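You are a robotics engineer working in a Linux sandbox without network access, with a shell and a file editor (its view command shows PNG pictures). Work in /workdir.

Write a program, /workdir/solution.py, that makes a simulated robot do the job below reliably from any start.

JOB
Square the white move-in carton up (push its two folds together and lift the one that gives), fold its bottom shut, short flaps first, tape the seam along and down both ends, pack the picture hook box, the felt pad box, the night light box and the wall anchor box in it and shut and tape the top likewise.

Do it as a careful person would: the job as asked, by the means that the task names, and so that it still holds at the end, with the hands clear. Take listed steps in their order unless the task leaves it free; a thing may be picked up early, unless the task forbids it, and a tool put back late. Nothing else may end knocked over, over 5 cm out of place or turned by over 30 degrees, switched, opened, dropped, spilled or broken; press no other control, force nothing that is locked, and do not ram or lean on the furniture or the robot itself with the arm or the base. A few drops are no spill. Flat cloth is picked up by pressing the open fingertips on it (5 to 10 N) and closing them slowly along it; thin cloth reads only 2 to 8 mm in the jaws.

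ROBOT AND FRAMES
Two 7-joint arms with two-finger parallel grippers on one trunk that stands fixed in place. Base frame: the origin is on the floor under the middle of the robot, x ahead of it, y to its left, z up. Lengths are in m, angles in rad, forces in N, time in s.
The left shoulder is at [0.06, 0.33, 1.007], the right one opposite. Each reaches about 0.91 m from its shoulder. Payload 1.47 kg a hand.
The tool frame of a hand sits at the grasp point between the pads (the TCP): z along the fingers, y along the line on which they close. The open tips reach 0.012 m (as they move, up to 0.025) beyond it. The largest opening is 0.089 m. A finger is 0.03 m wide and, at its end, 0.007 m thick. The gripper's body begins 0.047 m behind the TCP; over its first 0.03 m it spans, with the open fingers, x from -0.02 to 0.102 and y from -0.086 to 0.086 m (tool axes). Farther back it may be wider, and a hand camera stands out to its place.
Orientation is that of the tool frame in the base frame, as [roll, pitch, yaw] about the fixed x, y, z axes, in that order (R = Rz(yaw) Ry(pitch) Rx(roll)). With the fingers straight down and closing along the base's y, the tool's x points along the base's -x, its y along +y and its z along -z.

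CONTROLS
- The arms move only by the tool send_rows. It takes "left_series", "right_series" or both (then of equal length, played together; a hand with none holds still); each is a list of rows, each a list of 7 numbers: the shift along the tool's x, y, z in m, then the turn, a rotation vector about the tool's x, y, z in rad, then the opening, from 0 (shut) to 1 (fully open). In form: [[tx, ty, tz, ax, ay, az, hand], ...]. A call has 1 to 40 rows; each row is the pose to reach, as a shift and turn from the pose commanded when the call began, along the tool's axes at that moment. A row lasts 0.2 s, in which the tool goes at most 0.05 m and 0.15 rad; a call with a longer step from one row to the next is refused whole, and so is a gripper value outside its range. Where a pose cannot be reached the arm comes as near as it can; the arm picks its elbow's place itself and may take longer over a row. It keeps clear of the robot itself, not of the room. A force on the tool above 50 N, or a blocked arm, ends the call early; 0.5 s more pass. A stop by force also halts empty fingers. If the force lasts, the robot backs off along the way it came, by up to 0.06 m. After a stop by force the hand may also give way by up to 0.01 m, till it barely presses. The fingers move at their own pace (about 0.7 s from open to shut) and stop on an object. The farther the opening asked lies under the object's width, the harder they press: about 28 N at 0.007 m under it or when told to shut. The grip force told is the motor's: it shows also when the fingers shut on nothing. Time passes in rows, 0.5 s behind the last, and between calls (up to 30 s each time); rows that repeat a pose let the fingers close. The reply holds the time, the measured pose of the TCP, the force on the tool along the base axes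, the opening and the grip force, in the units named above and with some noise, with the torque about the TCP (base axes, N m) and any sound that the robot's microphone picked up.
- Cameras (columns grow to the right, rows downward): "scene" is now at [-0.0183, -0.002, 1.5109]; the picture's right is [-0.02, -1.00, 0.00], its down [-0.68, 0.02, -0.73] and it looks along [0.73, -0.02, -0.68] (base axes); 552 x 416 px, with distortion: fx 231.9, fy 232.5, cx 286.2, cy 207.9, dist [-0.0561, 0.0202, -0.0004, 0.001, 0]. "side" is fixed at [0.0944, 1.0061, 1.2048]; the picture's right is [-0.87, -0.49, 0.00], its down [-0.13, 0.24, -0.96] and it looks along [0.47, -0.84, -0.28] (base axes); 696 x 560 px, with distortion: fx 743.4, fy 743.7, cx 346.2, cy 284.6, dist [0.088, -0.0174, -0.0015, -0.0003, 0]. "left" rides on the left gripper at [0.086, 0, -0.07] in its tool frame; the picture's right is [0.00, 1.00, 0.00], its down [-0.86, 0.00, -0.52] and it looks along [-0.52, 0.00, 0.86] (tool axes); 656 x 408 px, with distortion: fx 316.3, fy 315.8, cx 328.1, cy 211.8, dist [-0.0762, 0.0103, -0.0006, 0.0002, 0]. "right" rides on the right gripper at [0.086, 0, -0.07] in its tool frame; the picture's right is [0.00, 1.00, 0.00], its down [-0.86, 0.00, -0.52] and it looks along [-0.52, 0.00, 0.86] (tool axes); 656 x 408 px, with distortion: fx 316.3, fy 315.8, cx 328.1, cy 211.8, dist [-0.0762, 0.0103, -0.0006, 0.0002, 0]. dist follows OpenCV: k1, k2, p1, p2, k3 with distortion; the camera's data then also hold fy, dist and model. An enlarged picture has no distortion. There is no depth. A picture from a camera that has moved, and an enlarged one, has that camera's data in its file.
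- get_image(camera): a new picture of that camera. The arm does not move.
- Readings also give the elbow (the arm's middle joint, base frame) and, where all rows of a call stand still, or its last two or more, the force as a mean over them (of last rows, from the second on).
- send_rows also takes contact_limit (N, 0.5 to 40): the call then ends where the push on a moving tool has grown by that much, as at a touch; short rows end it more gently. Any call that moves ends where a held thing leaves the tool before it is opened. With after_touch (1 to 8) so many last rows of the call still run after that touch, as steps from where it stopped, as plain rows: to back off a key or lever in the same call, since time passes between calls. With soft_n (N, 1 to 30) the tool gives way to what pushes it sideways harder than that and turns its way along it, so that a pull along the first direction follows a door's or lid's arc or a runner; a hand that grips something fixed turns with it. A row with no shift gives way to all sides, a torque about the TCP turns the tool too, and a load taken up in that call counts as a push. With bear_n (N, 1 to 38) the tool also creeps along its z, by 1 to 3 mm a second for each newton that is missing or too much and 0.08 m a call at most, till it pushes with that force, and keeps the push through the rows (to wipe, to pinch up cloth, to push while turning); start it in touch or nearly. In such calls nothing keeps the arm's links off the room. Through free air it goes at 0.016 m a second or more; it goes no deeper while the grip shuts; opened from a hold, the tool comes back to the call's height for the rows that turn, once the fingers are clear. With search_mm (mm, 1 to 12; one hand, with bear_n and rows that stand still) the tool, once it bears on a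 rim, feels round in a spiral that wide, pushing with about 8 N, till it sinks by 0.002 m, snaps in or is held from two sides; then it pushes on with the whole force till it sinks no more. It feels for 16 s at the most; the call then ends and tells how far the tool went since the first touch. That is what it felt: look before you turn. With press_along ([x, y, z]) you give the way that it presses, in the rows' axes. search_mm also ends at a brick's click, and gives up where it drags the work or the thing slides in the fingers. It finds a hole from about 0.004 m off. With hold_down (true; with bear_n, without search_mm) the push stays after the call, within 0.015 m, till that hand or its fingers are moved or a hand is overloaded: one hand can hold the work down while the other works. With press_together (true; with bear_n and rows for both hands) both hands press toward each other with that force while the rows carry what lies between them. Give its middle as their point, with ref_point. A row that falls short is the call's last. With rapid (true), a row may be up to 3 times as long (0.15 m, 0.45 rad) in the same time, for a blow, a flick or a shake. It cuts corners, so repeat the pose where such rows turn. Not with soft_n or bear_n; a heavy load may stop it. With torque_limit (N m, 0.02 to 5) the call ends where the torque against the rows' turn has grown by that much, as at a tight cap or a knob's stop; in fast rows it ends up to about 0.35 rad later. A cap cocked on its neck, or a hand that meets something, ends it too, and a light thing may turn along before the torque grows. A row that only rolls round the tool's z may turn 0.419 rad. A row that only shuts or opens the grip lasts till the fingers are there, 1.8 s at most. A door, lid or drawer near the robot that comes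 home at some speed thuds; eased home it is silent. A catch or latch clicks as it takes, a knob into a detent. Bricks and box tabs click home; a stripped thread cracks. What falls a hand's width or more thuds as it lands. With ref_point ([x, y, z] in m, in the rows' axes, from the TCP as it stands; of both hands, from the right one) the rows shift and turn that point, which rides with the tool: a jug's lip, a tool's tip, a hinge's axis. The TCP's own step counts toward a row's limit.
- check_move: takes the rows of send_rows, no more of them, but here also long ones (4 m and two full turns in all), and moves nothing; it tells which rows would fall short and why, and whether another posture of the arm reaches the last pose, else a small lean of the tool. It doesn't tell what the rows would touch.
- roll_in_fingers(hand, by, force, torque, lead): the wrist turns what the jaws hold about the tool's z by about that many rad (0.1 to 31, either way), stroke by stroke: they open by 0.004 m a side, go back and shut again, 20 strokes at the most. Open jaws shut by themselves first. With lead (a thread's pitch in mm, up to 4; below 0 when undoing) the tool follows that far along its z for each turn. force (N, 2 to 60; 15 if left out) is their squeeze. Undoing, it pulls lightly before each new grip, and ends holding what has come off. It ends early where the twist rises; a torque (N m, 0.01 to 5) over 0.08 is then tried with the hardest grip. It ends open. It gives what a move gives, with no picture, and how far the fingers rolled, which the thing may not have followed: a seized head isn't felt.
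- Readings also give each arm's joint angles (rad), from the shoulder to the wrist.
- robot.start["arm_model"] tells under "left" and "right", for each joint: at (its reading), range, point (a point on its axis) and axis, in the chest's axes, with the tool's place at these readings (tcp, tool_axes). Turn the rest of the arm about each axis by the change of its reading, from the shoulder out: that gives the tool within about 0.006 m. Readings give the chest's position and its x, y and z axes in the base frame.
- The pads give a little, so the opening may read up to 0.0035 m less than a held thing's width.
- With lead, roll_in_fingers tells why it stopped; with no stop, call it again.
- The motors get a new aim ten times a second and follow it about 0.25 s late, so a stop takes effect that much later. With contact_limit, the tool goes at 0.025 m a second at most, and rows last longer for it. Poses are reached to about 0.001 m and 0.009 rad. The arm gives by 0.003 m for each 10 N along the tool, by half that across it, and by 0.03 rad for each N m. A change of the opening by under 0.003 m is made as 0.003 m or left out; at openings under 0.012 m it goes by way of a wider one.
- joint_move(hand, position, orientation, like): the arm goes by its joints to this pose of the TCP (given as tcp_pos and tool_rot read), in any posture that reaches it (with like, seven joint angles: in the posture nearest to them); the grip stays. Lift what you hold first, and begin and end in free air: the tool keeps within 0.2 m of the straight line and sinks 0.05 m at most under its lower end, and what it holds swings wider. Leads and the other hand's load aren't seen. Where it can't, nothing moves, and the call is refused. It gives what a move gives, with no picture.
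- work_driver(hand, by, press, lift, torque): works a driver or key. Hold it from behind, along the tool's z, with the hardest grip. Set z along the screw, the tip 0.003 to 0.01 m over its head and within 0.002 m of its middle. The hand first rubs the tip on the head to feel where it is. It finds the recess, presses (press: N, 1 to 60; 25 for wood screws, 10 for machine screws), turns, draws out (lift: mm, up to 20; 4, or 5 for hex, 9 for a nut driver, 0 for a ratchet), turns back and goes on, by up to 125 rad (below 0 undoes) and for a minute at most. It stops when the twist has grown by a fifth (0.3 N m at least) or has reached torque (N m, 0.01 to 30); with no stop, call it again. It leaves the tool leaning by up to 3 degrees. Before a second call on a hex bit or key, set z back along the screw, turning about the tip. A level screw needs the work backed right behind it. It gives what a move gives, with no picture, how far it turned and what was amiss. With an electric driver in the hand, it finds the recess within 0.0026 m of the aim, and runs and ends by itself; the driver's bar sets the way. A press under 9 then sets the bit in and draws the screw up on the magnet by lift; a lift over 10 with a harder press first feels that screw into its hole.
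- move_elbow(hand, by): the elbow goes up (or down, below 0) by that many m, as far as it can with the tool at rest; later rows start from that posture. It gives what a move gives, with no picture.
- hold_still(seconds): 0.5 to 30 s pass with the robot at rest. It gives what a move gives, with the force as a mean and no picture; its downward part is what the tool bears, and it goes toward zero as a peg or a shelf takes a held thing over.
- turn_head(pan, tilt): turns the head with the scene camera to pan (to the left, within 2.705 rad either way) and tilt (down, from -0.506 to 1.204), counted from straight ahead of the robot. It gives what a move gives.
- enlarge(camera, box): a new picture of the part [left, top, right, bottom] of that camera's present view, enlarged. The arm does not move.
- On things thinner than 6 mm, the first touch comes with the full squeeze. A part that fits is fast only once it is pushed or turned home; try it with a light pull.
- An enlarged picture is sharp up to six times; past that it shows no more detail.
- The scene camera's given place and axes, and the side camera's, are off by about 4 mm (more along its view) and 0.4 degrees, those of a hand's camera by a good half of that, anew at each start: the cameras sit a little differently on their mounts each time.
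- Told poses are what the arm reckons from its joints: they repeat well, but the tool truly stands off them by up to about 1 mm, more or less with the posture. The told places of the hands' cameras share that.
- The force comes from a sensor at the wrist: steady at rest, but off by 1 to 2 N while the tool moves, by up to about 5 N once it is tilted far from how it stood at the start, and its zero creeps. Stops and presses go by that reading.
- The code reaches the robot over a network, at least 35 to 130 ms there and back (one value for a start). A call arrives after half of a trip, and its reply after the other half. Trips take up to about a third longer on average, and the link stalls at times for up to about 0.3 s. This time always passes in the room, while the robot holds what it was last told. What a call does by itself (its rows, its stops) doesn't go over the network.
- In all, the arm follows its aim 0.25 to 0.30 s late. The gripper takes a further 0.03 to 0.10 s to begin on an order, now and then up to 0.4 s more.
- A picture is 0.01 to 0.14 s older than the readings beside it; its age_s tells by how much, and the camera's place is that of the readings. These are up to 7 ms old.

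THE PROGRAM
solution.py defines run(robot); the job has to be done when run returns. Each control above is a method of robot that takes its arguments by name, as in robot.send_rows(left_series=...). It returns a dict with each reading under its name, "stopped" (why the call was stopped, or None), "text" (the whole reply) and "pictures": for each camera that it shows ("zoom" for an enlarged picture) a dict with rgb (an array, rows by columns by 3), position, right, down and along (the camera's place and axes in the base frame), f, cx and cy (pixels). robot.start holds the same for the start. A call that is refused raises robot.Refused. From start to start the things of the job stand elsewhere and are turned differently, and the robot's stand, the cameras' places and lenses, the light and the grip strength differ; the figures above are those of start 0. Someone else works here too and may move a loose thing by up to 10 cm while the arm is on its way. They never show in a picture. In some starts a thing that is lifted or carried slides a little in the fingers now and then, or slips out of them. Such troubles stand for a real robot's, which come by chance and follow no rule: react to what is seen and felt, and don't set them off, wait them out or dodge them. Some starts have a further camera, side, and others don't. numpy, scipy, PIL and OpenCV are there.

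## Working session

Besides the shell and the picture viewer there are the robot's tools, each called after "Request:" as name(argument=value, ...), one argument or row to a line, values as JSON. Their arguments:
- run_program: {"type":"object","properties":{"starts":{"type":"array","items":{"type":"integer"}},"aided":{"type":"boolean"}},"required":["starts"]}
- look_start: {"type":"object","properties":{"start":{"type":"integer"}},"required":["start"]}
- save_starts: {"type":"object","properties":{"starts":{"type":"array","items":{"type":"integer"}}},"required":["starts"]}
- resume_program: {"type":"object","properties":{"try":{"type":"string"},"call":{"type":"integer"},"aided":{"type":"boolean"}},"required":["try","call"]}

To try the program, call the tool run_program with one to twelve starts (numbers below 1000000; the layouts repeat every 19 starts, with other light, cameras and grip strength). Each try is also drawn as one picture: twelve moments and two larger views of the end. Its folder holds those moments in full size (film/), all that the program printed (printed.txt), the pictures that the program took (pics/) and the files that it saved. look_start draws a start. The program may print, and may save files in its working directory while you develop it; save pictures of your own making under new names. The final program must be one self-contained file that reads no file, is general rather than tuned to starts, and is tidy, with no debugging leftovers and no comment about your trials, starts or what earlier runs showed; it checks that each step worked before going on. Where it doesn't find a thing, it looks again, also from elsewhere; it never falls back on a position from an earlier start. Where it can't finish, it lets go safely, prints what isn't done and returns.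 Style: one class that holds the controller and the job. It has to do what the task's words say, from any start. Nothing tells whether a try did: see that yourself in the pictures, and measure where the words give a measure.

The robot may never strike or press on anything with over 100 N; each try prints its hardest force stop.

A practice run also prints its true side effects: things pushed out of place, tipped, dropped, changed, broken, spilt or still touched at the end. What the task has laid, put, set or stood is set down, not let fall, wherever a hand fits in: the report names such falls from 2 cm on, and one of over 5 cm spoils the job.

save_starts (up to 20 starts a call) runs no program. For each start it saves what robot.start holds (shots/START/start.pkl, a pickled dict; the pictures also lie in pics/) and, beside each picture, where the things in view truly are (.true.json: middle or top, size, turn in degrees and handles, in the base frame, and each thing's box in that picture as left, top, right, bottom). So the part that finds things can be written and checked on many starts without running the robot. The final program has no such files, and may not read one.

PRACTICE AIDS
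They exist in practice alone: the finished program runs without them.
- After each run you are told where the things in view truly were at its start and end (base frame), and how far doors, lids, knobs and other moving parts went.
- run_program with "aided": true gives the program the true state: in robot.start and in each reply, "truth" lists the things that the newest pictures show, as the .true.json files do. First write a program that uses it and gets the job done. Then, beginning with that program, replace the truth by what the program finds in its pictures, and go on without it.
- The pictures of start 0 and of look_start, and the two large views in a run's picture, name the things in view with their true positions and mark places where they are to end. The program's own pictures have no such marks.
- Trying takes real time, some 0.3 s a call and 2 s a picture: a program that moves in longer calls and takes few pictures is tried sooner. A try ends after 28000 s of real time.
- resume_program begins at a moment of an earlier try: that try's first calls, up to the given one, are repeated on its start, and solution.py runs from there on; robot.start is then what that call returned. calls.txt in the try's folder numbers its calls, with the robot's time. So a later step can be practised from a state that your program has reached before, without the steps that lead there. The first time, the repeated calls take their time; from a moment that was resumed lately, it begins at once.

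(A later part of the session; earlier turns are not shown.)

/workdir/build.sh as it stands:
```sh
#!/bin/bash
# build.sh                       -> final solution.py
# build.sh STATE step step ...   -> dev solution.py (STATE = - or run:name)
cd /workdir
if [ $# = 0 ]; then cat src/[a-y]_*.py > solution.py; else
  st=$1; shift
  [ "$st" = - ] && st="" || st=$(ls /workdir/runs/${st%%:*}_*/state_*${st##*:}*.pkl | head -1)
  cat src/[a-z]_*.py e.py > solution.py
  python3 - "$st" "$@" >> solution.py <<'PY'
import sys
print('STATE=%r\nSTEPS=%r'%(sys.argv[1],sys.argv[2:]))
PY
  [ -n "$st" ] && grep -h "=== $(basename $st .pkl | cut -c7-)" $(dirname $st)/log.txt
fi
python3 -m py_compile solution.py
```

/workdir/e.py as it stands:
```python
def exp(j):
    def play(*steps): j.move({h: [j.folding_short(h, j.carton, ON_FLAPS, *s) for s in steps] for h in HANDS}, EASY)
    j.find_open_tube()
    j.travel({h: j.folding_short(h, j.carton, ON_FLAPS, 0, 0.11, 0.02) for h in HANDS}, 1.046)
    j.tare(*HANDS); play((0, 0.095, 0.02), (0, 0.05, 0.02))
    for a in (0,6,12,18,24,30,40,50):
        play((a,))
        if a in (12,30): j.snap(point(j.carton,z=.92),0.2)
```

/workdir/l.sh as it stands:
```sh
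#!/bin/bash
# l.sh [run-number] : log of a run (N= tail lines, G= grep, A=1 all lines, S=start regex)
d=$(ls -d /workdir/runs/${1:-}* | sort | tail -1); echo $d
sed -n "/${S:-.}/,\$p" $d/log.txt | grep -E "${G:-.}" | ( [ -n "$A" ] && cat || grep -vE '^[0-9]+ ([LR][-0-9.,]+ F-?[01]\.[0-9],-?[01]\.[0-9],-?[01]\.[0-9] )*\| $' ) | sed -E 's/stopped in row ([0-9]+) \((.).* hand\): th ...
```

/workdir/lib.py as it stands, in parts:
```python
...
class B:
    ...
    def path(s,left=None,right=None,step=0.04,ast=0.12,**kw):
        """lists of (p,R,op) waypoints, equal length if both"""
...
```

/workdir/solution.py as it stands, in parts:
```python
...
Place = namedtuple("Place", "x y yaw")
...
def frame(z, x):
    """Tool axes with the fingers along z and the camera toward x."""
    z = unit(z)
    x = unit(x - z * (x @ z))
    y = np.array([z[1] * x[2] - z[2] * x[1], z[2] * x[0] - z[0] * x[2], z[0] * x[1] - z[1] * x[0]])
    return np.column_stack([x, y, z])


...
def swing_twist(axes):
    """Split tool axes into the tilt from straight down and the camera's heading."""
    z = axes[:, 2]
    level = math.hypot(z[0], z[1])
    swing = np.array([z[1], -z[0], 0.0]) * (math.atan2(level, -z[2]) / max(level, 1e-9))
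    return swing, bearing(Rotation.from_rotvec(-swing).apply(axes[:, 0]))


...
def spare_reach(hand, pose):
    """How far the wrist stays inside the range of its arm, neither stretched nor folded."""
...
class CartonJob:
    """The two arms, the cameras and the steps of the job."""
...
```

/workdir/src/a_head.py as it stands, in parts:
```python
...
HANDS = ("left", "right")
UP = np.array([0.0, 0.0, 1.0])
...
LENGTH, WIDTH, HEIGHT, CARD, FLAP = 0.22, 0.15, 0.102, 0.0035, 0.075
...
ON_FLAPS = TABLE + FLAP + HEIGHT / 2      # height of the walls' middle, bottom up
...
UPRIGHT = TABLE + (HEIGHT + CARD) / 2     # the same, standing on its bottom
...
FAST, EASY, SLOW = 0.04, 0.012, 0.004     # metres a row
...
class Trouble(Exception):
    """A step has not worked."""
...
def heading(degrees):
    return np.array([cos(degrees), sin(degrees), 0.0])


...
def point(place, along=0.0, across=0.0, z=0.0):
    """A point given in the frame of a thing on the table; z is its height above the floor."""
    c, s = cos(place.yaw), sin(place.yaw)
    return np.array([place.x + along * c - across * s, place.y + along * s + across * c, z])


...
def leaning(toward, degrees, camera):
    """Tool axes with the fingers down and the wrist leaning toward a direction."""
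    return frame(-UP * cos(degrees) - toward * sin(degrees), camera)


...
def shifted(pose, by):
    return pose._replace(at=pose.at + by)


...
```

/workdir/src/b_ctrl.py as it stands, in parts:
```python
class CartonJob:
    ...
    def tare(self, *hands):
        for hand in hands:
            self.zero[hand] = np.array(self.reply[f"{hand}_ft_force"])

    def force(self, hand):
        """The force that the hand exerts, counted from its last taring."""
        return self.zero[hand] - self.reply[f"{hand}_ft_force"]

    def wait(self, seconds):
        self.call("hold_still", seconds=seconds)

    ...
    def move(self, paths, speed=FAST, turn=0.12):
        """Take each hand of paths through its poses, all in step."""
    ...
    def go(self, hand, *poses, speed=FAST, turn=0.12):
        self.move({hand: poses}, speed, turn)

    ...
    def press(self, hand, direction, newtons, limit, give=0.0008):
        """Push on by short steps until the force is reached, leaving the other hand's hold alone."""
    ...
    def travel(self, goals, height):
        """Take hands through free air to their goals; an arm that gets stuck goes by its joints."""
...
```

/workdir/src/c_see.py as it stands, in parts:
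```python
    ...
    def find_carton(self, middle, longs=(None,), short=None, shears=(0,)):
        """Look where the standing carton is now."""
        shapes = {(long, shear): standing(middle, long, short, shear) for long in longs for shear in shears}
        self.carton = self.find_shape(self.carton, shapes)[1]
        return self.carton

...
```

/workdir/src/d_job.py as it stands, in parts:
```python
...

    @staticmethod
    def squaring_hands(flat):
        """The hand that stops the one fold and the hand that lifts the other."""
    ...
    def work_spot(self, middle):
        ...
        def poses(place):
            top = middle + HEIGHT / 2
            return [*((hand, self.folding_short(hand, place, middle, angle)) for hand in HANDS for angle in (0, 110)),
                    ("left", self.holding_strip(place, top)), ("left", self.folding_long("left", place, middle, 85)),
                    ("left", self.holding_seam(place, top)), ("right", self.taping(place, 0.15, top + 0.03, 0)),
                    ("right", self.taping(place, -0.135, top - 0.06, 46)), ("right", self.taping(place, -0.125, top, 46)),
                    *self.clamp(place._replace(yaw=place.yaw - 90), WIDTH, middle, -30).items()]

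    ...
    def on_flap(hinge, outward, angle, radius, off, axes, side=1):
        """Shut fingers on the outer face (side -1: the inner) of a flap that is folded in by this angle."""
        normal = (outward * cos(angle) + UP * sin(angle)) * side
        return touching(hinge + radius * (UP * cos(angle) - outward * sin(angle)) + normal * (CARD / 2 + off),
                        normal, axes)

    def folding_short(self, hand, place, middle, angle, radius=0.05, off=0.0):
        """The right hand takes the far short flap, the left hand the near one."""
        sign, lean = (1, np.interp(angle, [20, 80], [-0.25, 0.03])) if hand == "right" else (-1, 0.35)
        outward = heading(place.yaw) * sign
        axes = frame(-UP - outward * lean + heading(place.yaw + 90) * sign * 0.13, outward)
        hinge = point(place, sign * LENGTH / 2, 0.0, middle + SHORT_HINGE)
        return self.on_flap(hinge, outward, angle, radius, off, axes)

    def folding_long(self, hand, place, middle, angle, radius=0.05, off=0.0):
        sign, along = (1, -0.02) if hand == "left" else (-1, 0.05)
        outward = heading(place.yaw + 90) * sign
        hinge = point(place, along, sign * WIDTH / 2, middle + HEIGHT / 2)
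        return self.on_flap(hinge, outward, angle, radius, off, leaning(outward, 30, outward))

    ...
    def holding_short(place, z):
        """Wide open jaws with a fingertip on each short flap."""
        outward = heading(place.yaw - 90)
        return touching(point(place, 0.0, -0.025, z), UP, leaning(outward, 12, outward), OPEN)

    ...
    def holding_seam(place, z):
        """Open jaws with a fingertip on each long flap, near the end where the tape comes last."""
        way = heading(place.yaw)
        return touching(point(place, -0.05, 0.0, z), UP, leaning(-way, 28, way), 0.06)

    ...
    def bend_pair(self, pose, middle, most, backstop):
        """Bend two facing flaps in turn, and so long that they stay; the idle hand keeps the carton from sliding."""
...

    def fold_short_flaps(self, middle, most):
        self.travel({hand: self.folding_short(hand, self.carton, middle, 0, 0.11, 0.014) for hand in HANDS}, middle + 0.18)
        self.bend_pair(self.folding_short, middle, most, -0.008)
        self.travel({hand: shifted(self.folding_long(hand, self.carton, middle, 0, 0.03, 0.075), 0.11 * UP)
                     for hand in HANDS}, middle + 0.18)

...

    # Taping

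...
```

View /workdir/start0/pics/000_scene.png

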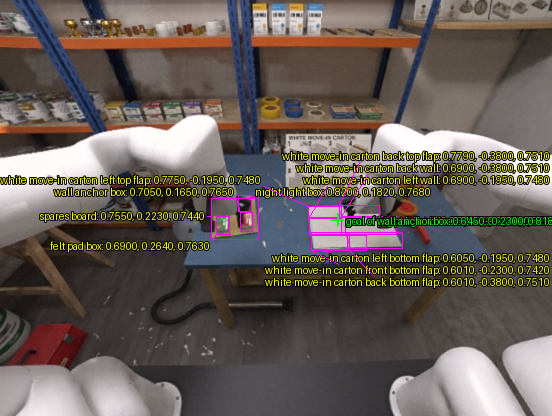

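```bash
cd /workdir
python3 - <<'E'
import re
s=open('src/d_job.py').read()
s=s.replace('''        sign, lean = (1, np.interp(angle, [20, 80], [-0.25, 0.03])) if hand == "right" else (-1, 0.35)
''','''        sign, leans = (1, [-0.25, 0.03, 0.03]) if hand == "right" else (-1, [0.35, 0.35, 0.1])
        lean = np.interp(angle, [20, 80, 150], leans)
''')
a=s.index('    def folding_long(self'); b=s.index('    @staticmethod\n    def holding_short')
s=s[:a]+'''    def folding_long(self, hand, place, middle, angle, radius=0.05, off=0.0, along=0.0):
        sign = 1 if hand == "left" else -1
        outward = heading(place.yaw + 90) * sign
        hinge = point(place, along, sign * WIDTH / 2, middle + HEIGHT / 2)
        return self.on_flap(hinge, outward, angle, radius, off, leaning(outward, 30, outward))

'''+s[b:]
a=s.index('    def fold_short_flaps'); b=s.index('    # Taping')
s=s[:a]+'''    def fold_short_flaps(self, middle):
        self.travel({hand: self.folding_short(hand, self.carton, middle, 0, 0.11, 0.014) for hand in HANDS}, middle + 0.18)
        self.bend_pair(self.folding_short, middle, 110, -0.008)

    def crease_short_flaps(self, most, seconds):
        """Press both short flaps so far into the empty carton that they spring back no higher than its rim."""
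        def play(steps, speed):
            self.move({hand: [self.folding_short(hand, self.carton, ON_FLAPS, *step) for step in steps]
                       for hand in HANDS}, speed)

        play([(20, 0.1), (50, 0.052)], 0.02)
        play([(angle, 0.052) for angle in np.linspace(60, most, 10)], 0.008)
        self.wait(seconds)
        play([(angle,) for angle in np.linspace(most, 70, 6)] + [(20, 0.1)], EASY)

    def stop_right_wall(self, place):
        self.go("right", self.folding_long("right", place, ON_FLAPS, 0, -0.008, 0.03))
        self.go("right", self.folding_long("right", place, ON_FLAPS, 0, -0.008), speed=0.008)

    def pin_short_flaps(self, place):
        """Press both short flaps down on the boxes, which also keeps the carton in its place."""
        self.travel({"right": self.holding_short(place, UPRIGHT + 0.15)}, UPRIGHT + 0.18)
        self.tare("right")
        self.go("right", self.holding_short(place, UPRIGHT + 0.09))
        self.go("right", self.holding_short(place, UPRIGHT + 0.025), speed=0.008)
        self.press("right", -UP, 12.0, 0.025)

    def fold_long_flaps(self, middle):
        """Fold the long flaps over the short ones and end with the left hand on both."""
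        top, packed = middle + HEIGHT / 2 + CARD / 2, middle == UPRIGHT

        def ready(hand, height=0.0):
            return shifted(self.folding_long(hand, self.carton, middle, 0, 0.03, 0.075), height * UP)

        def fold(hand, along):
            self.go(hand, ready(hand))
            self.tare(hand)
            self.go(hand, self.folding_long(hand, place, middle, 0, 0.045, 0.0, along), speed=EASY)
            for angles in ((10, 20), (30, 40), (55, 70, 80, 88)):
                self.go(hand, *(self.folding_long(hand, place, middle, angle, 0.05, 0.0, along) for angle in angles),
                        speed=0.008)
                if np.linalg.norm(self.force(hand)) > 22:
                    raise Trouble("a long flap catches on the short ones")

        self.travel({hand: ready(hand, 0.11) for hand in HANDS}, middle + 0.18)
        place = self.find_carton(middle, (-35, -45, -55) if packed else (0,))
        if packed:
            self.pin_short_flaps(place)
        else:
            self.stop_right_wall(place)
        fold("left", 0.0)
        if packed:
            self.go("right", self.holding_short(place, top + 0.1), speed=0.025)
            self.go("right", ready("right", 0.1))
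        self.press("left", -UP, 12.0, 0.02)
        fold("right", 0.05)
        self.go("left", self.folding_long("left", place, middle, 50, 0.06, 0.04), speed=EASY)
        self.travel({"left": self.holding_seam(place, top + 0.075)}, top + 0.1)
        self.tare("left")
        self.go("left", self.holding_seam(place, top + 0.003), speed=0.008)
        self.press("left", -UP, 12.0, 0.02)
        self.go("right", self.folding_long("right", place, middle, 60, 0.05, 0.05, 0.05), ready("right", 0.1))
        self.press("left", -UP, 16.0, 0.02)

'''+s[b:]
open('src/d_job.py','w').write(s)
E
./build.sh 030:3_fold find_open_tube 'j.fold_short_flaps(ON_FLAPS)' 'j.crease_short_flaps(155,10)' 'j.fold_long_flaps(ON_FLAPS)' 'j.snap(point(j.carton,z=.92),0.25)'; grep -h 'lw=' runs/028*/log.txt | cut -c1-200 | tail -8;  grep -h 'lw=' runs/030*/log.txt | cut -c1-200 | head -14
```

```text
=== 3_fold_short_flaps call 66 t=127 carton (0.6295,-0.1310,-26.5)
1 L0.397,0.192,1.073 F0.3,-0.5,0.4 R0.378,-0.403,1.056 F-0.5,-0.1,-0.6 right hand out of reach, approached as far as the arm can: row 13 (row 13: the arm would meet the robot's body; short by 0.008 m 
43 L0.489,-0.160,0.767 F-0.1,-9.9,1.5 R0.433,-0.467,0.893 F2.7,8.4,-8.1 w0.0515 | C=0.489,-0.289,0.744/-100/1 fbf=1 lw=55
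44 L0.489,-0.157,0.780 F-0.1,-6.7,2.5 R0.443,-0.418,0.912 F-1.7,3.9,-10.4 w0.0527 | C=0.489,-0.291,0.754/-100/6 lw=85
45 L0.489,-0.153,0.788 F0.7,-2.2,2.4 R0.450,-0.377,0.914 F-0.9,1.5,-5.3 | C=0.487,-0.290,0.751/-100/5 lw=100
46 L0.496,-0.104,0.839 F0.9,-0.4,0.8 stopped in row 3 (right hand): the held thing left the tool; the commanded pose is now the measured one | C=0.485,-0.290,0.742/-99/0 lw=96
48 R0.463,-0.291,0.869 F0.4,-0.2,-1.3 | C=0.486,-0.288,0.742/-99/0 lw=135
49 | lw=134
50 R0.441,-0.407,0.953 F0.0,-0.2,0.2 | lw=88
27 L0.661,-0.062,0.935 F0.2,0.2,0.1 R0.663,-0.459,0.949 F0.5,1.0,-0.2 | C=0.687,-0.205,0.742/-91/0 lw=2 pad=0.690,0.264,0.763/-172/0 ligh=0.820,0.182,0.768/-172/0 hook=0.805,0.281,0.766/-172/0 gun=0.7
38 L0.666,-0.077,0.768 F0.4,-6.7,1.5 R0.663,-0.389,0.891 F0.1,7.2,-5.1 w0.0512 | C=0.687,-0.203,0.744/-91/1 lw=53
39 L0.667,-0.073,0.780 F0.2,-6.1,1.2 R0.664,-0.340,0.912 F-0.4,4.1,-8.4 w0.0524 | C=0.688,-0.205,0.754/-91/6 lw=83
40 L0.664,-0.063,0.797 F-0.1,-0.6,-0.2 R0.664,-0.281,0.909 F0.4,1.5,-1.7 stopped in row 9 (right hand): the held thing left the tool; the commanded pose is now the measured one | C=0.687,-0.206,0.742/
41 L0.664,-0.058,0.796 F-0.2,-0.8,1.2 R0.664,-0.269,0.906 F0.8,0.5,-5.8 w0.0504 | C=0.687,-0.205,0.742/-90/0 lw=104
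42 L0.665,0.101,0.958 F0.1,0.0,0.0 R0.665,-0.223,0.881 F-0.7,-1.2,-4.2 | lw=126
43 L0.665,0.141,0.998 F-0.1,0.2,0.0 R0.664,-0.214,0.871 F-1.1,-0.9,-2.4 | lw=133
45 R0.663,-0.331,0.954 F0.1,0.2,-0.1 | C=0.687,-0.209,0.742/-90/0 lw=88
50 L0.688,-0.069,0.832 F0.0,-10.4,-1.9 R0.671,-0.342,0.823 F0.1,10.5,0.5 | C=0.689,-0.207,0.742/-91/0 lw=90
51 L0.644,-0.005,0.915 F-0.6,-11.5,0.0 R0.625,-0.277,0.914 F1.2,10.8,-0.8 | C=0.562,-0.135,0.877/-94/75 lw=88
62 R0.588,-0.197,0.990 F-0.3,-2.3,-1.3 w0.0036 | C=0.591,-0.198,0.866/-26/90 ftf=0 lw=80
```

Request:
resume_program(
  try="030_start0",
  call=66,
  aided=true,
)

```text
start 0: the program ran to its end; ended at 208 s after 27 calls; force stops 0; side effects: none; picture: runs/034_start0/film.png
truly, at the start (base frame, m): white move-in carton middle [0.69, -0.23, 0.742], turned -90.0 degrees; picture hook box middle [0.805, 0.281, 0.766], turned -172.0 degrees; white move-in carton inside top [0.645, -0.23, 0.818], turned -90.0 degrees; felt pad box middle [0.69, 0.264, 0.763], turned -172.0 degrees; night light box middle [0.82, 0.182, 0.768], turned -172.0 degrees; wall anchor box middle [0.705, 0.165, 0.765], turned -172.0 degrees; white move-in carton left bottom flap middle [0.605, -0.195, 0.748], turned to 0.0 degrees (shut 90.0, open 0.0); white move-in carton front bottom flap middle [0.601, -0.23, 0.742], turned to 0.0 degrees (shut 90.0, open 0.0); white move-in carton back bottom flap middle [0.601, -0.38, 0.751], turned to 0.0 degrees (shut 90.0, open 0.0); white move-in carton right bottom flap middle [0.605, -0.415, 0.744], turned to -0.0 degrees (shut 90.0, open 0.0); white move-in carton left wall middle [0.69, -0.195, 0.748], turned to 2.0 degrees (shut 90.0, open 0.0); white move-in carton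 back wall middle [0.69, -0.38, 0.751], turned to 178.0 degrees (shut 90.0, open 0.0); white move-in carton left top flap middle [0.775, -0.195, 0.748], turned to 0.0 degrees (shut 90.0, open 0.0); white move-in carton front top flap middle [0.779, -0.23, 0.742], turned to 0.0 degrees (shut 90.0, open 0.0); white move-in carton back top flap middle [0.779, -0.38, 0.751], turned to 0.0 degrees (shut 90.0, open 0.0); spares board middle [0.755, 0.223, 0.744], turned -172.0 degrees
truly, at the end (base frame, m): white move-in carton middle [0.591, -0.194, 0.866], turned -27.0 degrees; picture hook box middle [0.805, 0.281, 0.766], turned -172.0 degrees; white move-in carton inside top [0.626, -0.126, 0.911], turned -27.0 degrees; felt pad box middle [0.69, 0.264, 0.763], turned -172.0 degrees; night light box middle [0.82, 0.182, 0.768], turned -172.0 degrees; wall anchor box middle [0.705, 0.165, 0.765], turned -172.0 degrees; white move-in carton front bottom flap middle [0.59, -0.194, 0.955], turned to -0.1 degrees (shut 90.0, open 0.0); white move-in carton left bottom flap middle [0.563, -0.095, 0.914], turned to 88.8 degrees (shut 90.0, open 0.0); white move-in carton back bottom flap middle [0.667, -0.06, 0.955], turned to -1.4 degrees (shut 90.0, open 0.0); white move-in carton right bottom flap middle [0.695, -0.161, 0.907], turned to 98.7 degrees (shut 90.0, open 0.0); white move-in carton front top flap middle [0.591, -0.194, 0.778], turned to 0.5 degrees (shut 90.0, open 0.0); white move-in carton left wall middle [0.53, -0.076, 0.866], turned to 87.4 degrees (shut 90.0, open 0.0); white move-in carton right wall middle [0.728, -0.179, 0.866], turned to 87.4 degrees (shut 90.0, open 0.0); white move-in carton back wall middle [0.667, -0.061, 0.866], turned to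 92.6 degrees (shut 90.0, open 0.0); white move-in carton left top flap middle [0.53, -0.076, 0.782], turned to -0.0 degrees (shut 90.0, open 0.0); white move-in carton right top flap middle [0.728, -0.179, 0.782], turned to 0.0 degrees (shut 90.0, open 0.0)
truly, parts that move: white move-in carton left bottom flap turns from 90 (shut) to 0 (open) degrees: 0 at the start, 0 to 146.8 on the way, 88.8 at the end; white move-in carton front bottom flap turns from 90 (shut) to 0 (open) degrees: 0 at the start, -0.1 to 0.1 on the way, -0.1 at the end; white move-in carton back bottom flap turns from 90 (shut) to 0 (open) degrees: 0 at the start, -1.5 to 0 on the way, -1.4 at the end; white move-in carton right bottom flap turns from 90 (shut) to 0 (open) degrees: -0 at the start, -0 to 162.6 on the way, 98.7 at the end; white move-in carton left wall turns from 90 (shut) to 0 (open) degrees: 2 at the start, 2 to 87.5 on the way, 87.4 at the end; white move-in carton back wall turns from 90 (shut) to 0 (open) degrees: 178 at the start, 92.5 to 178 on the way, 92.6 at the end; white move-in carton left top flap turns from 90 (shut) to 0 (open) degrees: 0 at the start, 0 to 0 on the way, -0 at the end; white move-in carton front top flap turns from 90 (shut) to 0 (open) degrees: 0 at the start, -0.1 to 0.5 on the way, 0.5 at the end
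```

```bash
cd /workdir; S='=== 2' ./l.sh
```

```text
/workdir/runs/034_start0
=== 2_crease_short_flaps call 82 t=172 carton (0.6315,-0.1340,-26.2)
84 L0.565,-0.097,0.896 F-1.2,0.7,-2.6 R0.697,-0.167,0.897 F2.0,-1.6,-2.7 | C=0.587,-0.197,0.866/-27/90 lbf=146 rbf=161
85 | lbf=147 rbf=163
86 L0.547,-0.089,1.034 F-0.2,-0.4,0.0 R0.706,-0.174,1.035 F-0.2,0.1,0.7 | C=0.589,-0.198,0.866/-27/90 lbf=89 lw=88 rbf=99
=== 3_fold_long_flaps call 86 t=193 carton (0.6315,-0.1340,-26.2)
  fit 8 (0.6315,-0.1340,-26.2) -> (0.6225,-0.1275,-27.4) seen 0.89 0.2s
91 R0.576,-0.217,0.929 F0.6,1.5,0.2 | C=0.590,-0.195,0.866/-27/90 kbf=-1 lw=87
92 L0.663,0.049,1.021 F0.5,-0.7,-0.2 left hand out of reach, approached as far as the arm can: row 3 (row 3: the arm is stretched; short by 0.036 m and 0.0 rad) | C=0.591,-0.194,0.866/-27/90
File "solution.py", line 1028, in fold_long_flaps File "solution.py", line 1013, in fold File "solution.py", line 450, in go File "solution.py", line 442, in move <run_path>.OutOfReach: left hand out of reach, approached as far as
=== fail call 92 t=207 carton (0.6225,-0.1275,-27.4)
```

```bash
cd /workdir; python3 - <<'E'
s=open('src/d_job.py').read()
s=s.replace('''        sign = 1 if hand == "left" else -1
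        outward = heading(place.yaw + 90) * sign
        hinge = point(place, along, sign * WIDTH / 2, middle + HEIGHT / 2)
        return self.on_flap(hinge, outward, angle, radius, off, leaning(outward, 30, outward))
''','''        sign, back = (1, 0.45) if hand == "left" else (-1, 0.0)
        outward = heading(place.yaw + 90) * sign
        hinge = point(place, along, sign * WIDTH / 2, middle + HEIGHT / 2)
        axes = frame(-UP - 0.5 * outward + back * heading(place.yaw), outward)
        return self.on_flap(hinge, outward, angle, radius, off, axes)
''')
s=s.replace('''("left", self.folding_long("left", place, middle, 85)),
''','''*(("left", self.folding_long("left", place, middle, *step)) for step in ((85,), (0, 0.03, 0.075))),
''')
s=s.replace('''        play([(20, 0.1), (50, 0.052)], 0.02)
''','''        self.find_carton(ON_FLAPS, (0,))
        play([(20, 0.1), (50, 0.052)], 0.02)
''')
open('src/d_job.py','w').write(s)
E
./build.sh; python3 - <<'E'
import sys; sys.path.insert(0,'/workdir')
from solution import *
j=CartonJob.__new__(CartonJob)
pl=Place(.6315,-.134,-26)
for st in ((0,.03,.075),(0,.05,0),(45,),(88,)):
    p=j.folding_long('left',pl,ON_FLAPS,*st); print(st,p.at.round(3),spare_reach('left',p).round(3),spare_reach('left',shifted(p,.11*UP)).round(3), swing_twist(p.axes))
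E
./build.sh 034:2_cr 'j.crease_short_flaps(155,10)' 'j.fold_long_flaps(ON_FLAPS)' 'j.snap(point(j.carton,z=.92),0.25)'
```

```text
(0, 0.03, 0.075) [0.7   0.027 0.967] 0.074 0.037 (array([-0.5692523 , -0.16309298,  0.        ]), 58.66119770803175)
(0, 0.05, 0) [ 0.667 -0.04   0.987] 0.077 0.037 (array([-0.5692523 , -0.16309298,  0.        ]), 58.66119770803175)
(45,) [ 0.648 -0.079  0.979] 0.08 0.042 (array([-0.5692523 , -0.16309298,  0.        ]), 58.66119770803175)
(88,) [ 0.639 -0.098  0.949] 0.086 0.053 (array([-0.5692523 , -0.16309298,  0.        ]), 58.66119770803175)
=== 2_crease_short_flaps call 82 t=172 carton (0.6315,-0.1340,-26.2)
```

Request:
resume_program(
  try="034_start0",
  call=16,
  aided=true,
)

```text
start 0: the program ran to its end; ended at 27 s after 3 calls; force stops 0; side effects: none; picture: runs/035_start0/film.png
truly, at the start (base frame, m): white move-in carton middle [0.69, -0.23, 0.742], turned -90.0 degrees; picture hook box middle [0.805, 0.281, 0.766], turned -172.0 degrees; white move-in carton inside top [0.645, -0.23, 0.818], turned -90.0 degrees; felt pad box middle [0.69, 0.264, 0.763], turned -172.0 degrees; night light box middle [0.82, 0.182, 0.768], turned -172.0 degrees; wall anchor box middle [0.705, 0.165, 0.765], turned -172.0 degrees; white move-in carton left bottom flap middle [0.605, -0.195, 0.748], turned to 0.0 degrees (shut 90.0, open 0.0); white move-in carton front bottom flap middle [0.601, -0.23, 0.742], turned to 0.0 degrees (shut 90.0, open 0.0); white move-in carton back bottom flap middle [0.601, -0.38, 0.751], turned to 0.0 degrees (shut 90.0, open 0.0); white move-in carton right bottom flap middle [0.605, -0.415, 0.744], turned to -0.0 degrees (shut 90.0, open 0.0); white move-in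 carton left wall middle [0.69, -0.195, 0.748], turned to 2.0 degrees (shut 90.0, open 0.0); white move-in carton back wall middle [0.69, -0.38, 0.751], turned to 178.0 degrees (shut 90.0, open 0.0); white move-in carton left top flap middle [0.775, -0.195, 0.748], turned to 0.0 degrees (shut 90.0, open 0.0); white move-in carton front top flap middle [0.779, -0.23, 0.742], turned to 0.0 degrees (shut 90.0, open 0.0); white move-in carton back top flap middle [0.779, -0.38, 0.751], turned to 0.0 degrees (shut 90.0, open 0.0); spares board middle [0.755, 0.223, 0.744], turned -172.0 degrees
truly, at the end (base frame, m): white move-in carton middle [0.69, -0.23, 0.742], turned -90.0 degrees; picture hook box middle [0.805, 0.281, 0.766], turned -172.0 degrees; white move-in carton inside top [0.645, -0.23, 0.818], turned -90.0 degrees; felt pad box middle [0.69, 0.264, 0.763], turned -172.0 degrees; night light box middle [0.82, 0.182, 0.768], turned -172.0 degrees; wall anchor box middle [0.705, 0.165, 0.765], turned -172.0 degrees; white move-in carton back wall middle [0.69, -0.38, 0.751], turned to 178.0 degrees (shut 90.0, open 0.0); white move-in carton left wall middle [0.69, -0.195, 0.748], turned to 2.0 degrees (shut 90.0, open 0.0); white move-in carton back bottom flap middle [0.601, -0.38, 0.751], turned to 0.0 degrees (shut 90.0, open 0.0); white move-in carton back top flap middle [0.779, -0.38, 0.751], turned to 0.0 degrees (shut 90.0, open 0.0); white move-in carton front bottom flap middle [0.601, -0.23, 0.742], turned to 0.0 degrees (shut 90.0, open 0.0); white move-in carton front top flap middle [0.779, -0.23, 0.742], turned to 0.0 degrees (shut 90.0, open 0.0); white move-in carton left bottom flap middle [0.605, -0.195, 0.748], turned to 0.0 degrees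 (shut 90.0, open 0.0); white move-in carton left top flap middle [0.775, -0.195, 0.748], turned to 0.0 degrees (shut 90.0, open 0.0); white move-in carton right bottom flap middle [0.605, -0.415, 0.744], turned to -0.0 degrees (shut 90.0, open 0.0); red tape gun middle [0.719, -0.575, 0.769], turned 0.0 degrees
truly, parts that move: white move-in carton left bottom flap turns from 90 (shut) to 0 (open) degrees: 0 at the start, 0 to 0 on the way, 0 at the end; white move-in carton front bottom flap turns from 90 (shut) to 0 (open) degrees: 0 at the start, 0 to 0 on the way, 0 at the end; white move-in carton back bottom flap turns from 90 (shut) to 0 (open) degrees: 0 at the start, 0 to 0 on the way, 0 at the end; white move-in carton right bottom flap turns from 90 (shut) to 0 (open) degrees: -0 at the start, -0 to -0 on the way, -0 at the end; white move-in carton left wall turns from 90 (shut) to 0 (open) degrees: 2 at the start, 2 to 2 on the way, 2 at the end; white move-in carton back wall turns from 90 (shut) to 0 (open) degrees: 178 at the start, 178 to 178 on the way, 178 at the end; white move-in carton left top flap turns from 90 (shut) to 0 (open) degrees: 0 at the start, 0 to 0 on the way, 0 at the end; white move-in carton front top flap turns from 90 (shut) to 0 (open) degrees: 0 at the start, 0 to 0 on the way, 0 at the end
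```

```bash
cd /workdir; ./l.sh; head -30 runs/034*/calls.txt | cut -c1-100; wc -l runs/034*/calls.txt
```

```text
/workdir/runs/035_start0
=== 0_crease_short_flaps call 82 t=172 carton (0.6315,-0.1340,-26.2)
83 enlarge | C=0.690,-0.230,0.742/-90/0 lw=2 pad=0.690,0.264,0.763/-172/0 ligh=0.820,0.182,0.768/-172/0 hook=0.805,0.281,0.766/-172/0 gun=0.719,-0.575,0.769/0/0 anch=0.705,0.165,0.765/-172/0
  fit 1 (0.6315,-0.1340,-26.2) -> (0.6065,-0.1340,-25.8) seen 0.28 0.2s
  fit 2 (0.6315,-0.1340,-26.2) -> (0.6830,-0.1896,0.5) seen 0.51 0.5s
File "solution.py", line 989, in crease_short_flaps File "solution.py", line 594, in find_carton File "solution.py", line 589, in find_shape <run_path>.Trouble: the carton does not stand as it should
=== fail call 84 t=172 carton (0.6315,-0.1340,-26.2)
1 3.2 s send_rows
2 5.4 s joint_move
3 6.4 s send_rows
4 10.2 s joint_move
5 11.2 s send_rows
6 12.3 s turn_head
7 12.4 s get_image
8 12.8 s enlarge
9 16.4 s send_rows
10 16.4 s get_image
11 20.0 s send_rows
12 20.0 s enlarge
13 20.2 s get_image
14 20.3 s get_image
15 20.8 s enlarge
16 26.0 s send_rows
17 26.9 s send_rows
18 27.0 s enlarge
19 28.3 s send_rows
20 30.1 s send_rows
21 30.9 s send_rows
22 31.6 s send_rows
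23 33.0 s send_rows
24 34.0 s send_rows
25 36.6 s send_rows
26 36.6 s enlarge
27 42.0 s send_rows
28 42.0 s enlarge
29 44.6 s send_rows
30 46.5 s send_rows
93 runs/034_start0/calls.txt
```

Request:
resume_program(
  try="034_start0",
  call=82,
  aided=true,
)

```text
start 0: the program ran to its end; ended at 243 s after 33 calls; force stops 0; side effects: mk carton back bottom is still touched; mk carton front bottom is still touched; picture: runs/036_start0/film.png
truly, at the start (base frame, m): white move-in carton middle [0.69, -0.23, 0.742], turned -90.0 degrees; picture hook box middle [0.805, 0.281, 0.766], turned -172.0 degrees; white move-in carton inside top [0.645, -0.23, 0.818], turned -90.0 degrees; felt pad box middle [0.69, 0.264, 0.763], turned -172.0 degrees; night light box middle [0.82, 0.182, 0.768], turned -172.0 degrees; wall anchor box middle [0.705, 0.165, 0.765], turned -172.0 degrees; white move-in carton left bottom flap middle [0.605, -0.195, 0.748], turned to 0.0 degrees (shut 90.0, open 0.0); white move-in carton front bottom flap middle [0.601, -0.23, 0.742], turned to 0.0 degrees (shut 90.0, open 0.0); white move-in carton back bottom flap middle [0.601, -0.38, 0.751], turned to 0.0 degrees (shut 90.0, open 0.0); white move-in carton right bottom flap middle [0.605, -0.415, 0.744], turned to -0.0 degrees (shut 90.0, open 0.0); white move-in carton left wall middle [0.69, -0.195, 0.748], turned to 2.0 degrees (shut 90.0, open 0.0); white move-in carton back wall middle [0.69, -0.38, 0.751], turned to 178.0 degrees (shut 90.0, open 0.0); white move-in carton left top flap middle [0.775, -0.195, 0.748], turned to 0.0 degrees (shut 90.0, open 0.0); white move-in carton front top flap middle [0.779, -0.23, 0.742], turned to 0.0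 degrees (shut 90.0, open 0.0); white move-in carton back top flap middle [0.779, -0.38, 0.751], turned to 0.0 degrees (shut 90.0, open 0.0); spares board middle [0.755, 0.223, 0.744], turned -172.0 degrees
truly, at the end (base frame, m): white move-in carton middle [0.596, -0.184, 0.866], turned -25.0 degrees; picture hook box middle [0.805, 0.281, 0.766], turned -172.0 degrees; white move-in carton inside top [0.629, -0.115, 0.911], turned -25.0 degrees; felt pad box middle [0.69, 0.264, 0.763], turned -172.0 degrees; night light box middle [0.82, 0.182, 0.768], turned -172.0 degrees; wall anchor box middle [0.705, 0.165, 0.765], turned -172.0 degrees; white move-in carton left bottom flap middle [0.564, -0.086, 0.908], turned to 97.4 degrees (shut 90.0, open 0.0); white move-in carton front bottom flap middle [0.612, -0.15, 0.917], turned to 89.7 degrees (shut 90.0, open 0.0); white move-in carton left wall middle [0.531, -0.068, 0.866], turned to 87.4 degrees (shut 90.0, open 0.0); white move-in carton back bottom flap middle [0.651, -0.083, 0.916], turned to 90.3 degrees (shut 90.0, open 0.0); white move-in carton back wall middle [0.667, -0.048, 0.866], turned to 92.6 degrees (shut 90.0, open 0.0); white move-in carton right bottom flap middle [0.699, -0.146, 0.913], turned to 90.0 degrees (shut 90.0, open 0.0); white move-in carton left top flap middle [0.531, -0.069, 0.781], turned to -0.0 degrees (shut 90.0, open 0.0); white move-in carton front top flap middle [0.596, -0.184, 0.778], turned to 0.5 degrees (shut 90.0, open 0.0); white move-in carton right wall middle [0.733, -0.164, 0.866], turned to 87.4 degrees (shut 90.0, open 0.0); white move-in carton back top flap middle [0.665, -0.053, 0.777], turned to 8.1 degrees (shut 90.0, open 0.0)
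truly, parts that move: white move-in carton left bottom flap turns from 90 (shut) to 0 (open) degrees: 0 at the start, 0 to 160.9 on the way, 97.4 at the end; white move-in carton front bottom flap turns from 90 (shut) to 0 (open) degrees: 0 at the start, 0 to 89.7 on the way, 89.7 at the end; white move-in carton back bottom flap turns from 90 (shut) to 0 (open) degrees: 0 at the start, -1.5 to 90.3 on the way, 90.3 at the end; white move-in carton right bottom flap turns from 90 (shut) to 0 (open) degrees: -0 at the start, -0 to 147.9 on the way, 90 at the end; white move-in carton left wall turns from 90 (shut) to 0 (open) degrees: 2 at the start, 2 to 87.8 on the way, 87.4 at the end; white move-in carton back wall turns from 90 (shut) to 0 (open) degrees: 178 at the start, 92.2 to 178 on the way, 92.6 at the end; white move-in carton left top flap turns from 90 (shut) to 0 (open) degrees: 0 at the start, 0 to 0 on the way, -0 at the end; white move-in carton front top flap turns from 90 (shut) to 0 (open) degrees: 0 at the start, -1.2 to 4.5 on the way, 0.5 at the end
```

```bash
cd /workdir; ./l.sh
```

```text
/workdir/runs/036_start0
=== 0_crease_short_flaps call 82 t=172 carton (0.6315,-0.1340,-26.2)
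83 enlarge | C=0.586,-0.196,0.866/-27/90 kbf=-2 lbf=62 lw=87 rbf=62 pad=0.690,0.264,0.763/-172/0 ligh=0.820,0.182,0.768/-172/0 hook=0.805,0.281,0.766/-172/0 anch=0.705,0.165,0.765/-172/0
  fit 1 (0.6315,-0.1340,-26.2) -> (0.6175,-0.1260,-26.7) seen 0.75 0.2s
84 L0.545,-0.086,0.974 F0.0,-0.2,0.1 R0.684,-0.162,0.979 F0.0,-0.2,0.1 | ktf=1
85 L0.552,-0.089,0.898 F-2.0,0.8,-2.9 R0.682,-0.161,0.896 F1.9,-1.6,-2.0 | C=0.585,-0.196,0.866/-27/90 lbf=159 rbf=147
86 | C=0.585,-0.197,0.866/-27/90 lbf=161 lw=88 rbf=148
87 L0.533,-0.080,1.033 F0.0,-0.3,0.1 R0.693,-0.166,1.036 F0.0,-0.3,0.3 | C=0.584,-0.196,0.866/-27/90 lbf=98 rbf=90
=== 1_fold_long_flaps call 87 t=193 carton (0.6175,-0.1260,-26.7)
  fit 2 (0.6175,-0.1260,-26.7) -> (0.6200,-0.1260,-27.2) seen 0.86 0.2s
92 R0.575,-0.214,0.930 F0.4,1.1,-0.2 | C=0.586,-0.192,0.866/-27/90 kbf=-1
94 L0.658,-0.033,0.982 F-1.3,-1.7,0.3 | C=0.586,-0.193,0.866/-27/89 kbf=3 lw=87
95 L0.651,-0.046,0.991 F-2.7,-5.8,-0.9 R0.574,-0.218,0.929 F4.1,7.1,-0.3 | C=0.587,-0.193,0.866/-27/86 kbf=12 ftf=-1
96 L0.644,-0.062,0.985 F-3.7,-7.3,-1.9 R0.573,-0.220,0.929 F5.3,8.6,-0.5 | C=0.587,-0.194,0.866/-27/85 kbf=33
97 L0.631,-0.087,0.955 F0.6,-6.0,-6.8 R0.575,-0.217,0.930 F1.6,4.9,0.0 | C=0.586,-0.194,0.866/-26/90 kbf=73 ktf=0 ftf=3 lbf=97 rbf=89
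98 L0.630,-0.089,0.952 F0.5,-5.0,-7.1 R0.575,-0.217,0.930 F1.5,4.9,0.2 | C=0.586,-0.195,0.866/-26/90 kbf=80
99 L0.630,-0.089,0.948 F-0.1,-4.0,-7.2 R0.575,-0.217,0.930 F1.7,4.8,0.1 | C=0.586,-0.194,0.866/-26/90 kbf=85 rbf=90
100 L0.630,-0.089,0.945 F0.7,-4.4,-9.1 R0.575,-0.217,0.930 F1.3,4.9,0.2 | kbf=90
101 L0.630,-0.089,0.945 F1.5,-4.9,-10.9 R0.575,-0.217,0.930 F1.2,4.9,0.2 | 
102 L0.629,-0.091,0.945 F2.1,-3.4,-10.7 R0.540,-0.281,0.968 F0.5,1.0,0.0 | C=0.585,-0.196,0.866/-26/90 ktf=-1 ftf=4
103 L0.629,-0.091,0.945 F1.4,-3.3,-10.5 R0.618,-0.237,0.983 F1.4,1.6,0.8 | C=0.586,-0.196,0.866/-26/90 ktf=0 fbf=3 ftf=3
104 L0.632,-0.087,0.946 F-1.1,-6.4,-11.0 R0.628,-0.224,0.989 F3.4,6.1,-0.1 | C=0.589,-0.194,0.870/-26/91 fbf=13 ftf=2
105 L0.633,-0.087,0.945 F-3.0,-5.2,-9.6 R0.637,-0.205,0.983 F3.6,6.0,-1.7 | C=0.594,-0.187,0.869/-25/91 ktf=7 fbf=28 lw=88
106 L0.632,-0.088,0.944 F-2.9,-4.5,-8.6 R0.648,-0.183,0.957 F6.6,4.3,-11.6 | C=0.595,-0.185,0.866/-25/90 ktf=10 fbf=66 ftf=1
107 L0.643,-0.060,1.013 F0.5,-0.6,1.0 R0.649,-0.181,0.958 F2.5,1.6,-10.2 | C=0.596,-0.183,0.866/-25/90 kbf=53 ktf=12 fbf=67 ftf=-1
108 L0.566,-0.099,1.018 F0.1,-0.2,0.4 R0.650,-0.181,0.957 F2.5,1.8,-10.4 | C=0.596,-0.182,0.866/-26/90 ktf=11
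109 L0.566,-0.100,0.950 F1.7,1.2,-6.6 R0.649,-0.180,0.953 F-0.4,1.1,-5.2 | C=0.596,-0.184,0.866/-25/90 kbf=84 fbf=78 ftf=0
110 L0.566,-0.100,0.948 F4.1,-1.0,-9.2 | kbf=86 fbf=82 lw=87
111 L0.566,-0.100,0.947 F4.0,-0.8,-10.1 w0.0608 | kbf=88 fbf=84
112 L0.567,-0.100,0.947 F3.4,0.0,-10.2 R0.541,-0.281,1.068 F-0.3,-0.1,0.2 | ktf=8 fbf=85
113 L0.566,-0.101,0.944 F3.1,-0.6,-12.1 w0.0612 | kbf=90 fbf=89
114 L0.567,-0.101,0.943 F4.2,-1.4,-15.2 w0.0616 | fbf=90
=== 2_snap call 114 t=243 carton (0.6200,-0.1260,-27.2)
=== end call 115 t=243 carton (0.6200,-0.1260,-27.2)
```

```bash
cd /workdir; for r in 022 023 024 025 026 027; do echo "#### $r"; sed -n '/^def run/,$p' runs/${r}_*/solution.py | cut -c1-220 | head -40; done
```

```text
#### 022
def run(robot):
    b=B(robot); b.op['left']=0.07/0.089
    u=A([cosd(-100),sind(-100),0]); T=-u; w=A([0.503,-0.319,0.92])+u*0.002
    b.go('left',b.cmd['left'][0]+Z*0.08,step=0.01); b.go('left',[0.35,0.5,1.1])
    b.go('right',*gpose(w-u*0.075+Z*0.02,T,0),step=0.005); b.zoom('scene',w-u*0.11,0.2)
    for k,z in((0.10,0.014),(0.125,0.014),(0.15,0.0125),(0.175,0.0115)):
        b.go('right',*gpose(w-u*k+Z*z,T,0),step=0.005)
    b.zoom('scene',w-u*0.11,0.2)
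    b.go('right',*gpose(w-u*0.2+Z*0.010,T,50),step=0.01,ast=0.06); log(b.last['right_joint angles'])
    b.zoom('side',w-u*0.22,0.15)
    e=w-u*0.2235
    b.go('right',*gpose(e+Z*0.010,T,50),step=0.005)
    for a in(30,60,90): b.go('right',*gpose(e+0.011*(T*sind(a)+Z*cosd(a)),T,50),step=0.003)
    b.zoom('side',e,0.15)
    for k in(0.02,0.04,0.06): b.go('right',*gpose(e+0.010*T-Z*k,T,50),step=0.004)
    b.zoom('side',e,0.15)
    b.go('right',*gpose(e+0.04*T-Z*0.06,T,50),step=0.004)
    b.zoom('side',e,0.15)
#### 023
def run(robot):
    b=B(robot); b.op['left']=0.07/0.089
    u=A([cosd(-100),sind(-100),0]); T=-u; w=A([0.503,-0.319,0.92])+u*0.002
    e=w-u*0.2235
    b.path(right=[gpose(e+0.011*(T*sind(a)+Z*cosd(a)),T,50) for a in(30,60,90)],step=0.003)
    for k in(0.015,0.03,0.045,0.06): b.go('right',*gpose(e+(0.008-k*0.3)*T-Z*k,T,50),step=0.003)
    p=e+(0.008-0.018)*T-Z*0.06
    for l in(42,35,28): b.go('right',*gpose(p,T,l),ast=0.03)
    b.go('right',*gpose(p+T*0.03,T,28),step=0.004)
    b.go('right',*gpose(p+T*0.03+Z*0.05,T,28),step=0.005)
    b.go('right',*gpose(p+T*0.03+Z*0.10,T,20),step=0.005)
    b.go('right',*gpose(p-T*0.25+Z*0.15,T,0))
    b.go('left',[0.5,0.1,0.95],framex([0,-0.5,-0.8],[0,1,0])); b.pic('left')
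#### 024
def run(robot):
    b=B(robot); home(b)
    c=b.cams['side']; P=A([0.5,0.1,0.95]); v=P-c['position']; v[2]=0; v=unit(v); n=np.cross(Z,v); log(c['position'],v)
    if n[0]<0: n=-n
    b.go('right',[0.3,-0.55,1.1]) if c['position'][1]>0 else b.go('right',[0.25,-0.2,1.25])
    P[2]=c['position'][2]-0.2
    out=[]
    for x,op in((n,0.62),(v if v[0]>0 else -v,0.62),(v if v[0]>0 else -v,0)):
        R=framex(-Z,x); b.go('left',P,R,op); b.hold(0.5); z=b.zoom('side',P+Z*0.11,0.22); out.append((b.meas('left'),z))
    pickle.dump(out,open('grip.pkl','wb'))
#### 025
def run(robot):
    b=B(robot); home(b)
    c=b.cams['side']; P=A([0.5,0.1,0.95]); v=P-c['position']; v[2]=0; v=unit(v); n=np.cross(Z,v); log(c['position'],v)
    if n[0]<0: n=-n
    b.go("right",[0.3,-0.3,1.3])
    P=A([0.55,0.0,0.80])
    out=[]
    for x,op in((n,0.62),(v if v[0]>0 else -v,0.62),(v if v[0]>0 else -v,0)):
        R=framex(-Z,x); b.go('left',P,R,op); b.hold(0.5); z=b.zoom('side',P+Z*0.11,0.2); out.append((b.meas('left'),z))
    pickle.dump(out,open('grip.pkl','wb'))
#### 026
def run(robot):
    b=B(robot)
    c=b.pic('side'); P=A([0.5,0.1,0.95]); v=P-c['position']; v[2]=0; v=unit(v); n=np.cross(Z,v); log(c['position'],v)
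    if n[0]<0: n=-n
    b.go("right",[0.3,-0.3,1.3])
    P=A([0.55,0.0,0.80])
    out=[]
    for x,op in((n,0.62),(v if v[0]>0 else -v,0.62),(v if v[0]>0 else -v,0)):
        R=framex(-Z,x); b.go('left',P,R,op); b.hold(0.5); z=b.zoom('side',P+Z*0.11,0.2); out.append((b.meas('left'),z))
    pickle.dump(out,open('grip.pkl','wb'))
#### 027
def run(robot):
    b=B(robot)
    b.go('left',[0.45,0.3,1.05])
    T=A([cosd(165),sind(165),0]); b.go('right',*gun(A([0.58,-0.15,0.95]),T,0)); log(b.last['right_joint angles'])
    for top in(0.92,0.848):
      for cx,cy,ty in((0.6,-0.13,165),(0.6,-0.13,150),(0.56,-0.13,165),(0.56,-0.13,150),(0.56,-0.05,155),(0.52,-0.13,165),(0.52,-0.26,165),(0.56,-0.26,165),(0.56,-0.2,180)):
        T=A([cosd(ty),sind(ty),0]); c=A([cx,cy,top])
        log(top,cx,cy,ty,chk(b,'right',[gun(c-T*0.125+Z*0.012,T,0),gun(c-T*0.03+Z*0.012,T,0),gun(c+T*0.124+Z*0.012,T,45),gun(c+T*0.124-Z*0.06,T,45)]))
    T=A([cosd(160),sind(160),0]); c=A([0.57,-0.13,0.92]); b.go('right',*gun(c+T*0.124+Z*0.012,T,45)); log(b.last['right_joint angles'],b.last['right_elbow']);b.go('right',*gun(c+T*0.124-Z*0.06,T,45)); log(b.last['right_j
    b.go('right',*gun(c-T*0.03+Z*0.012,T,0)); b.go('right',[0.4,-0.5,1.05],FWD); log(b.last['right_joint angles'])
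    for x in(0.58,0.6,0.61,0.62,0.63): log(chk(b,'left',[(A([x,-0.12,0.85]),FWD)]))
```

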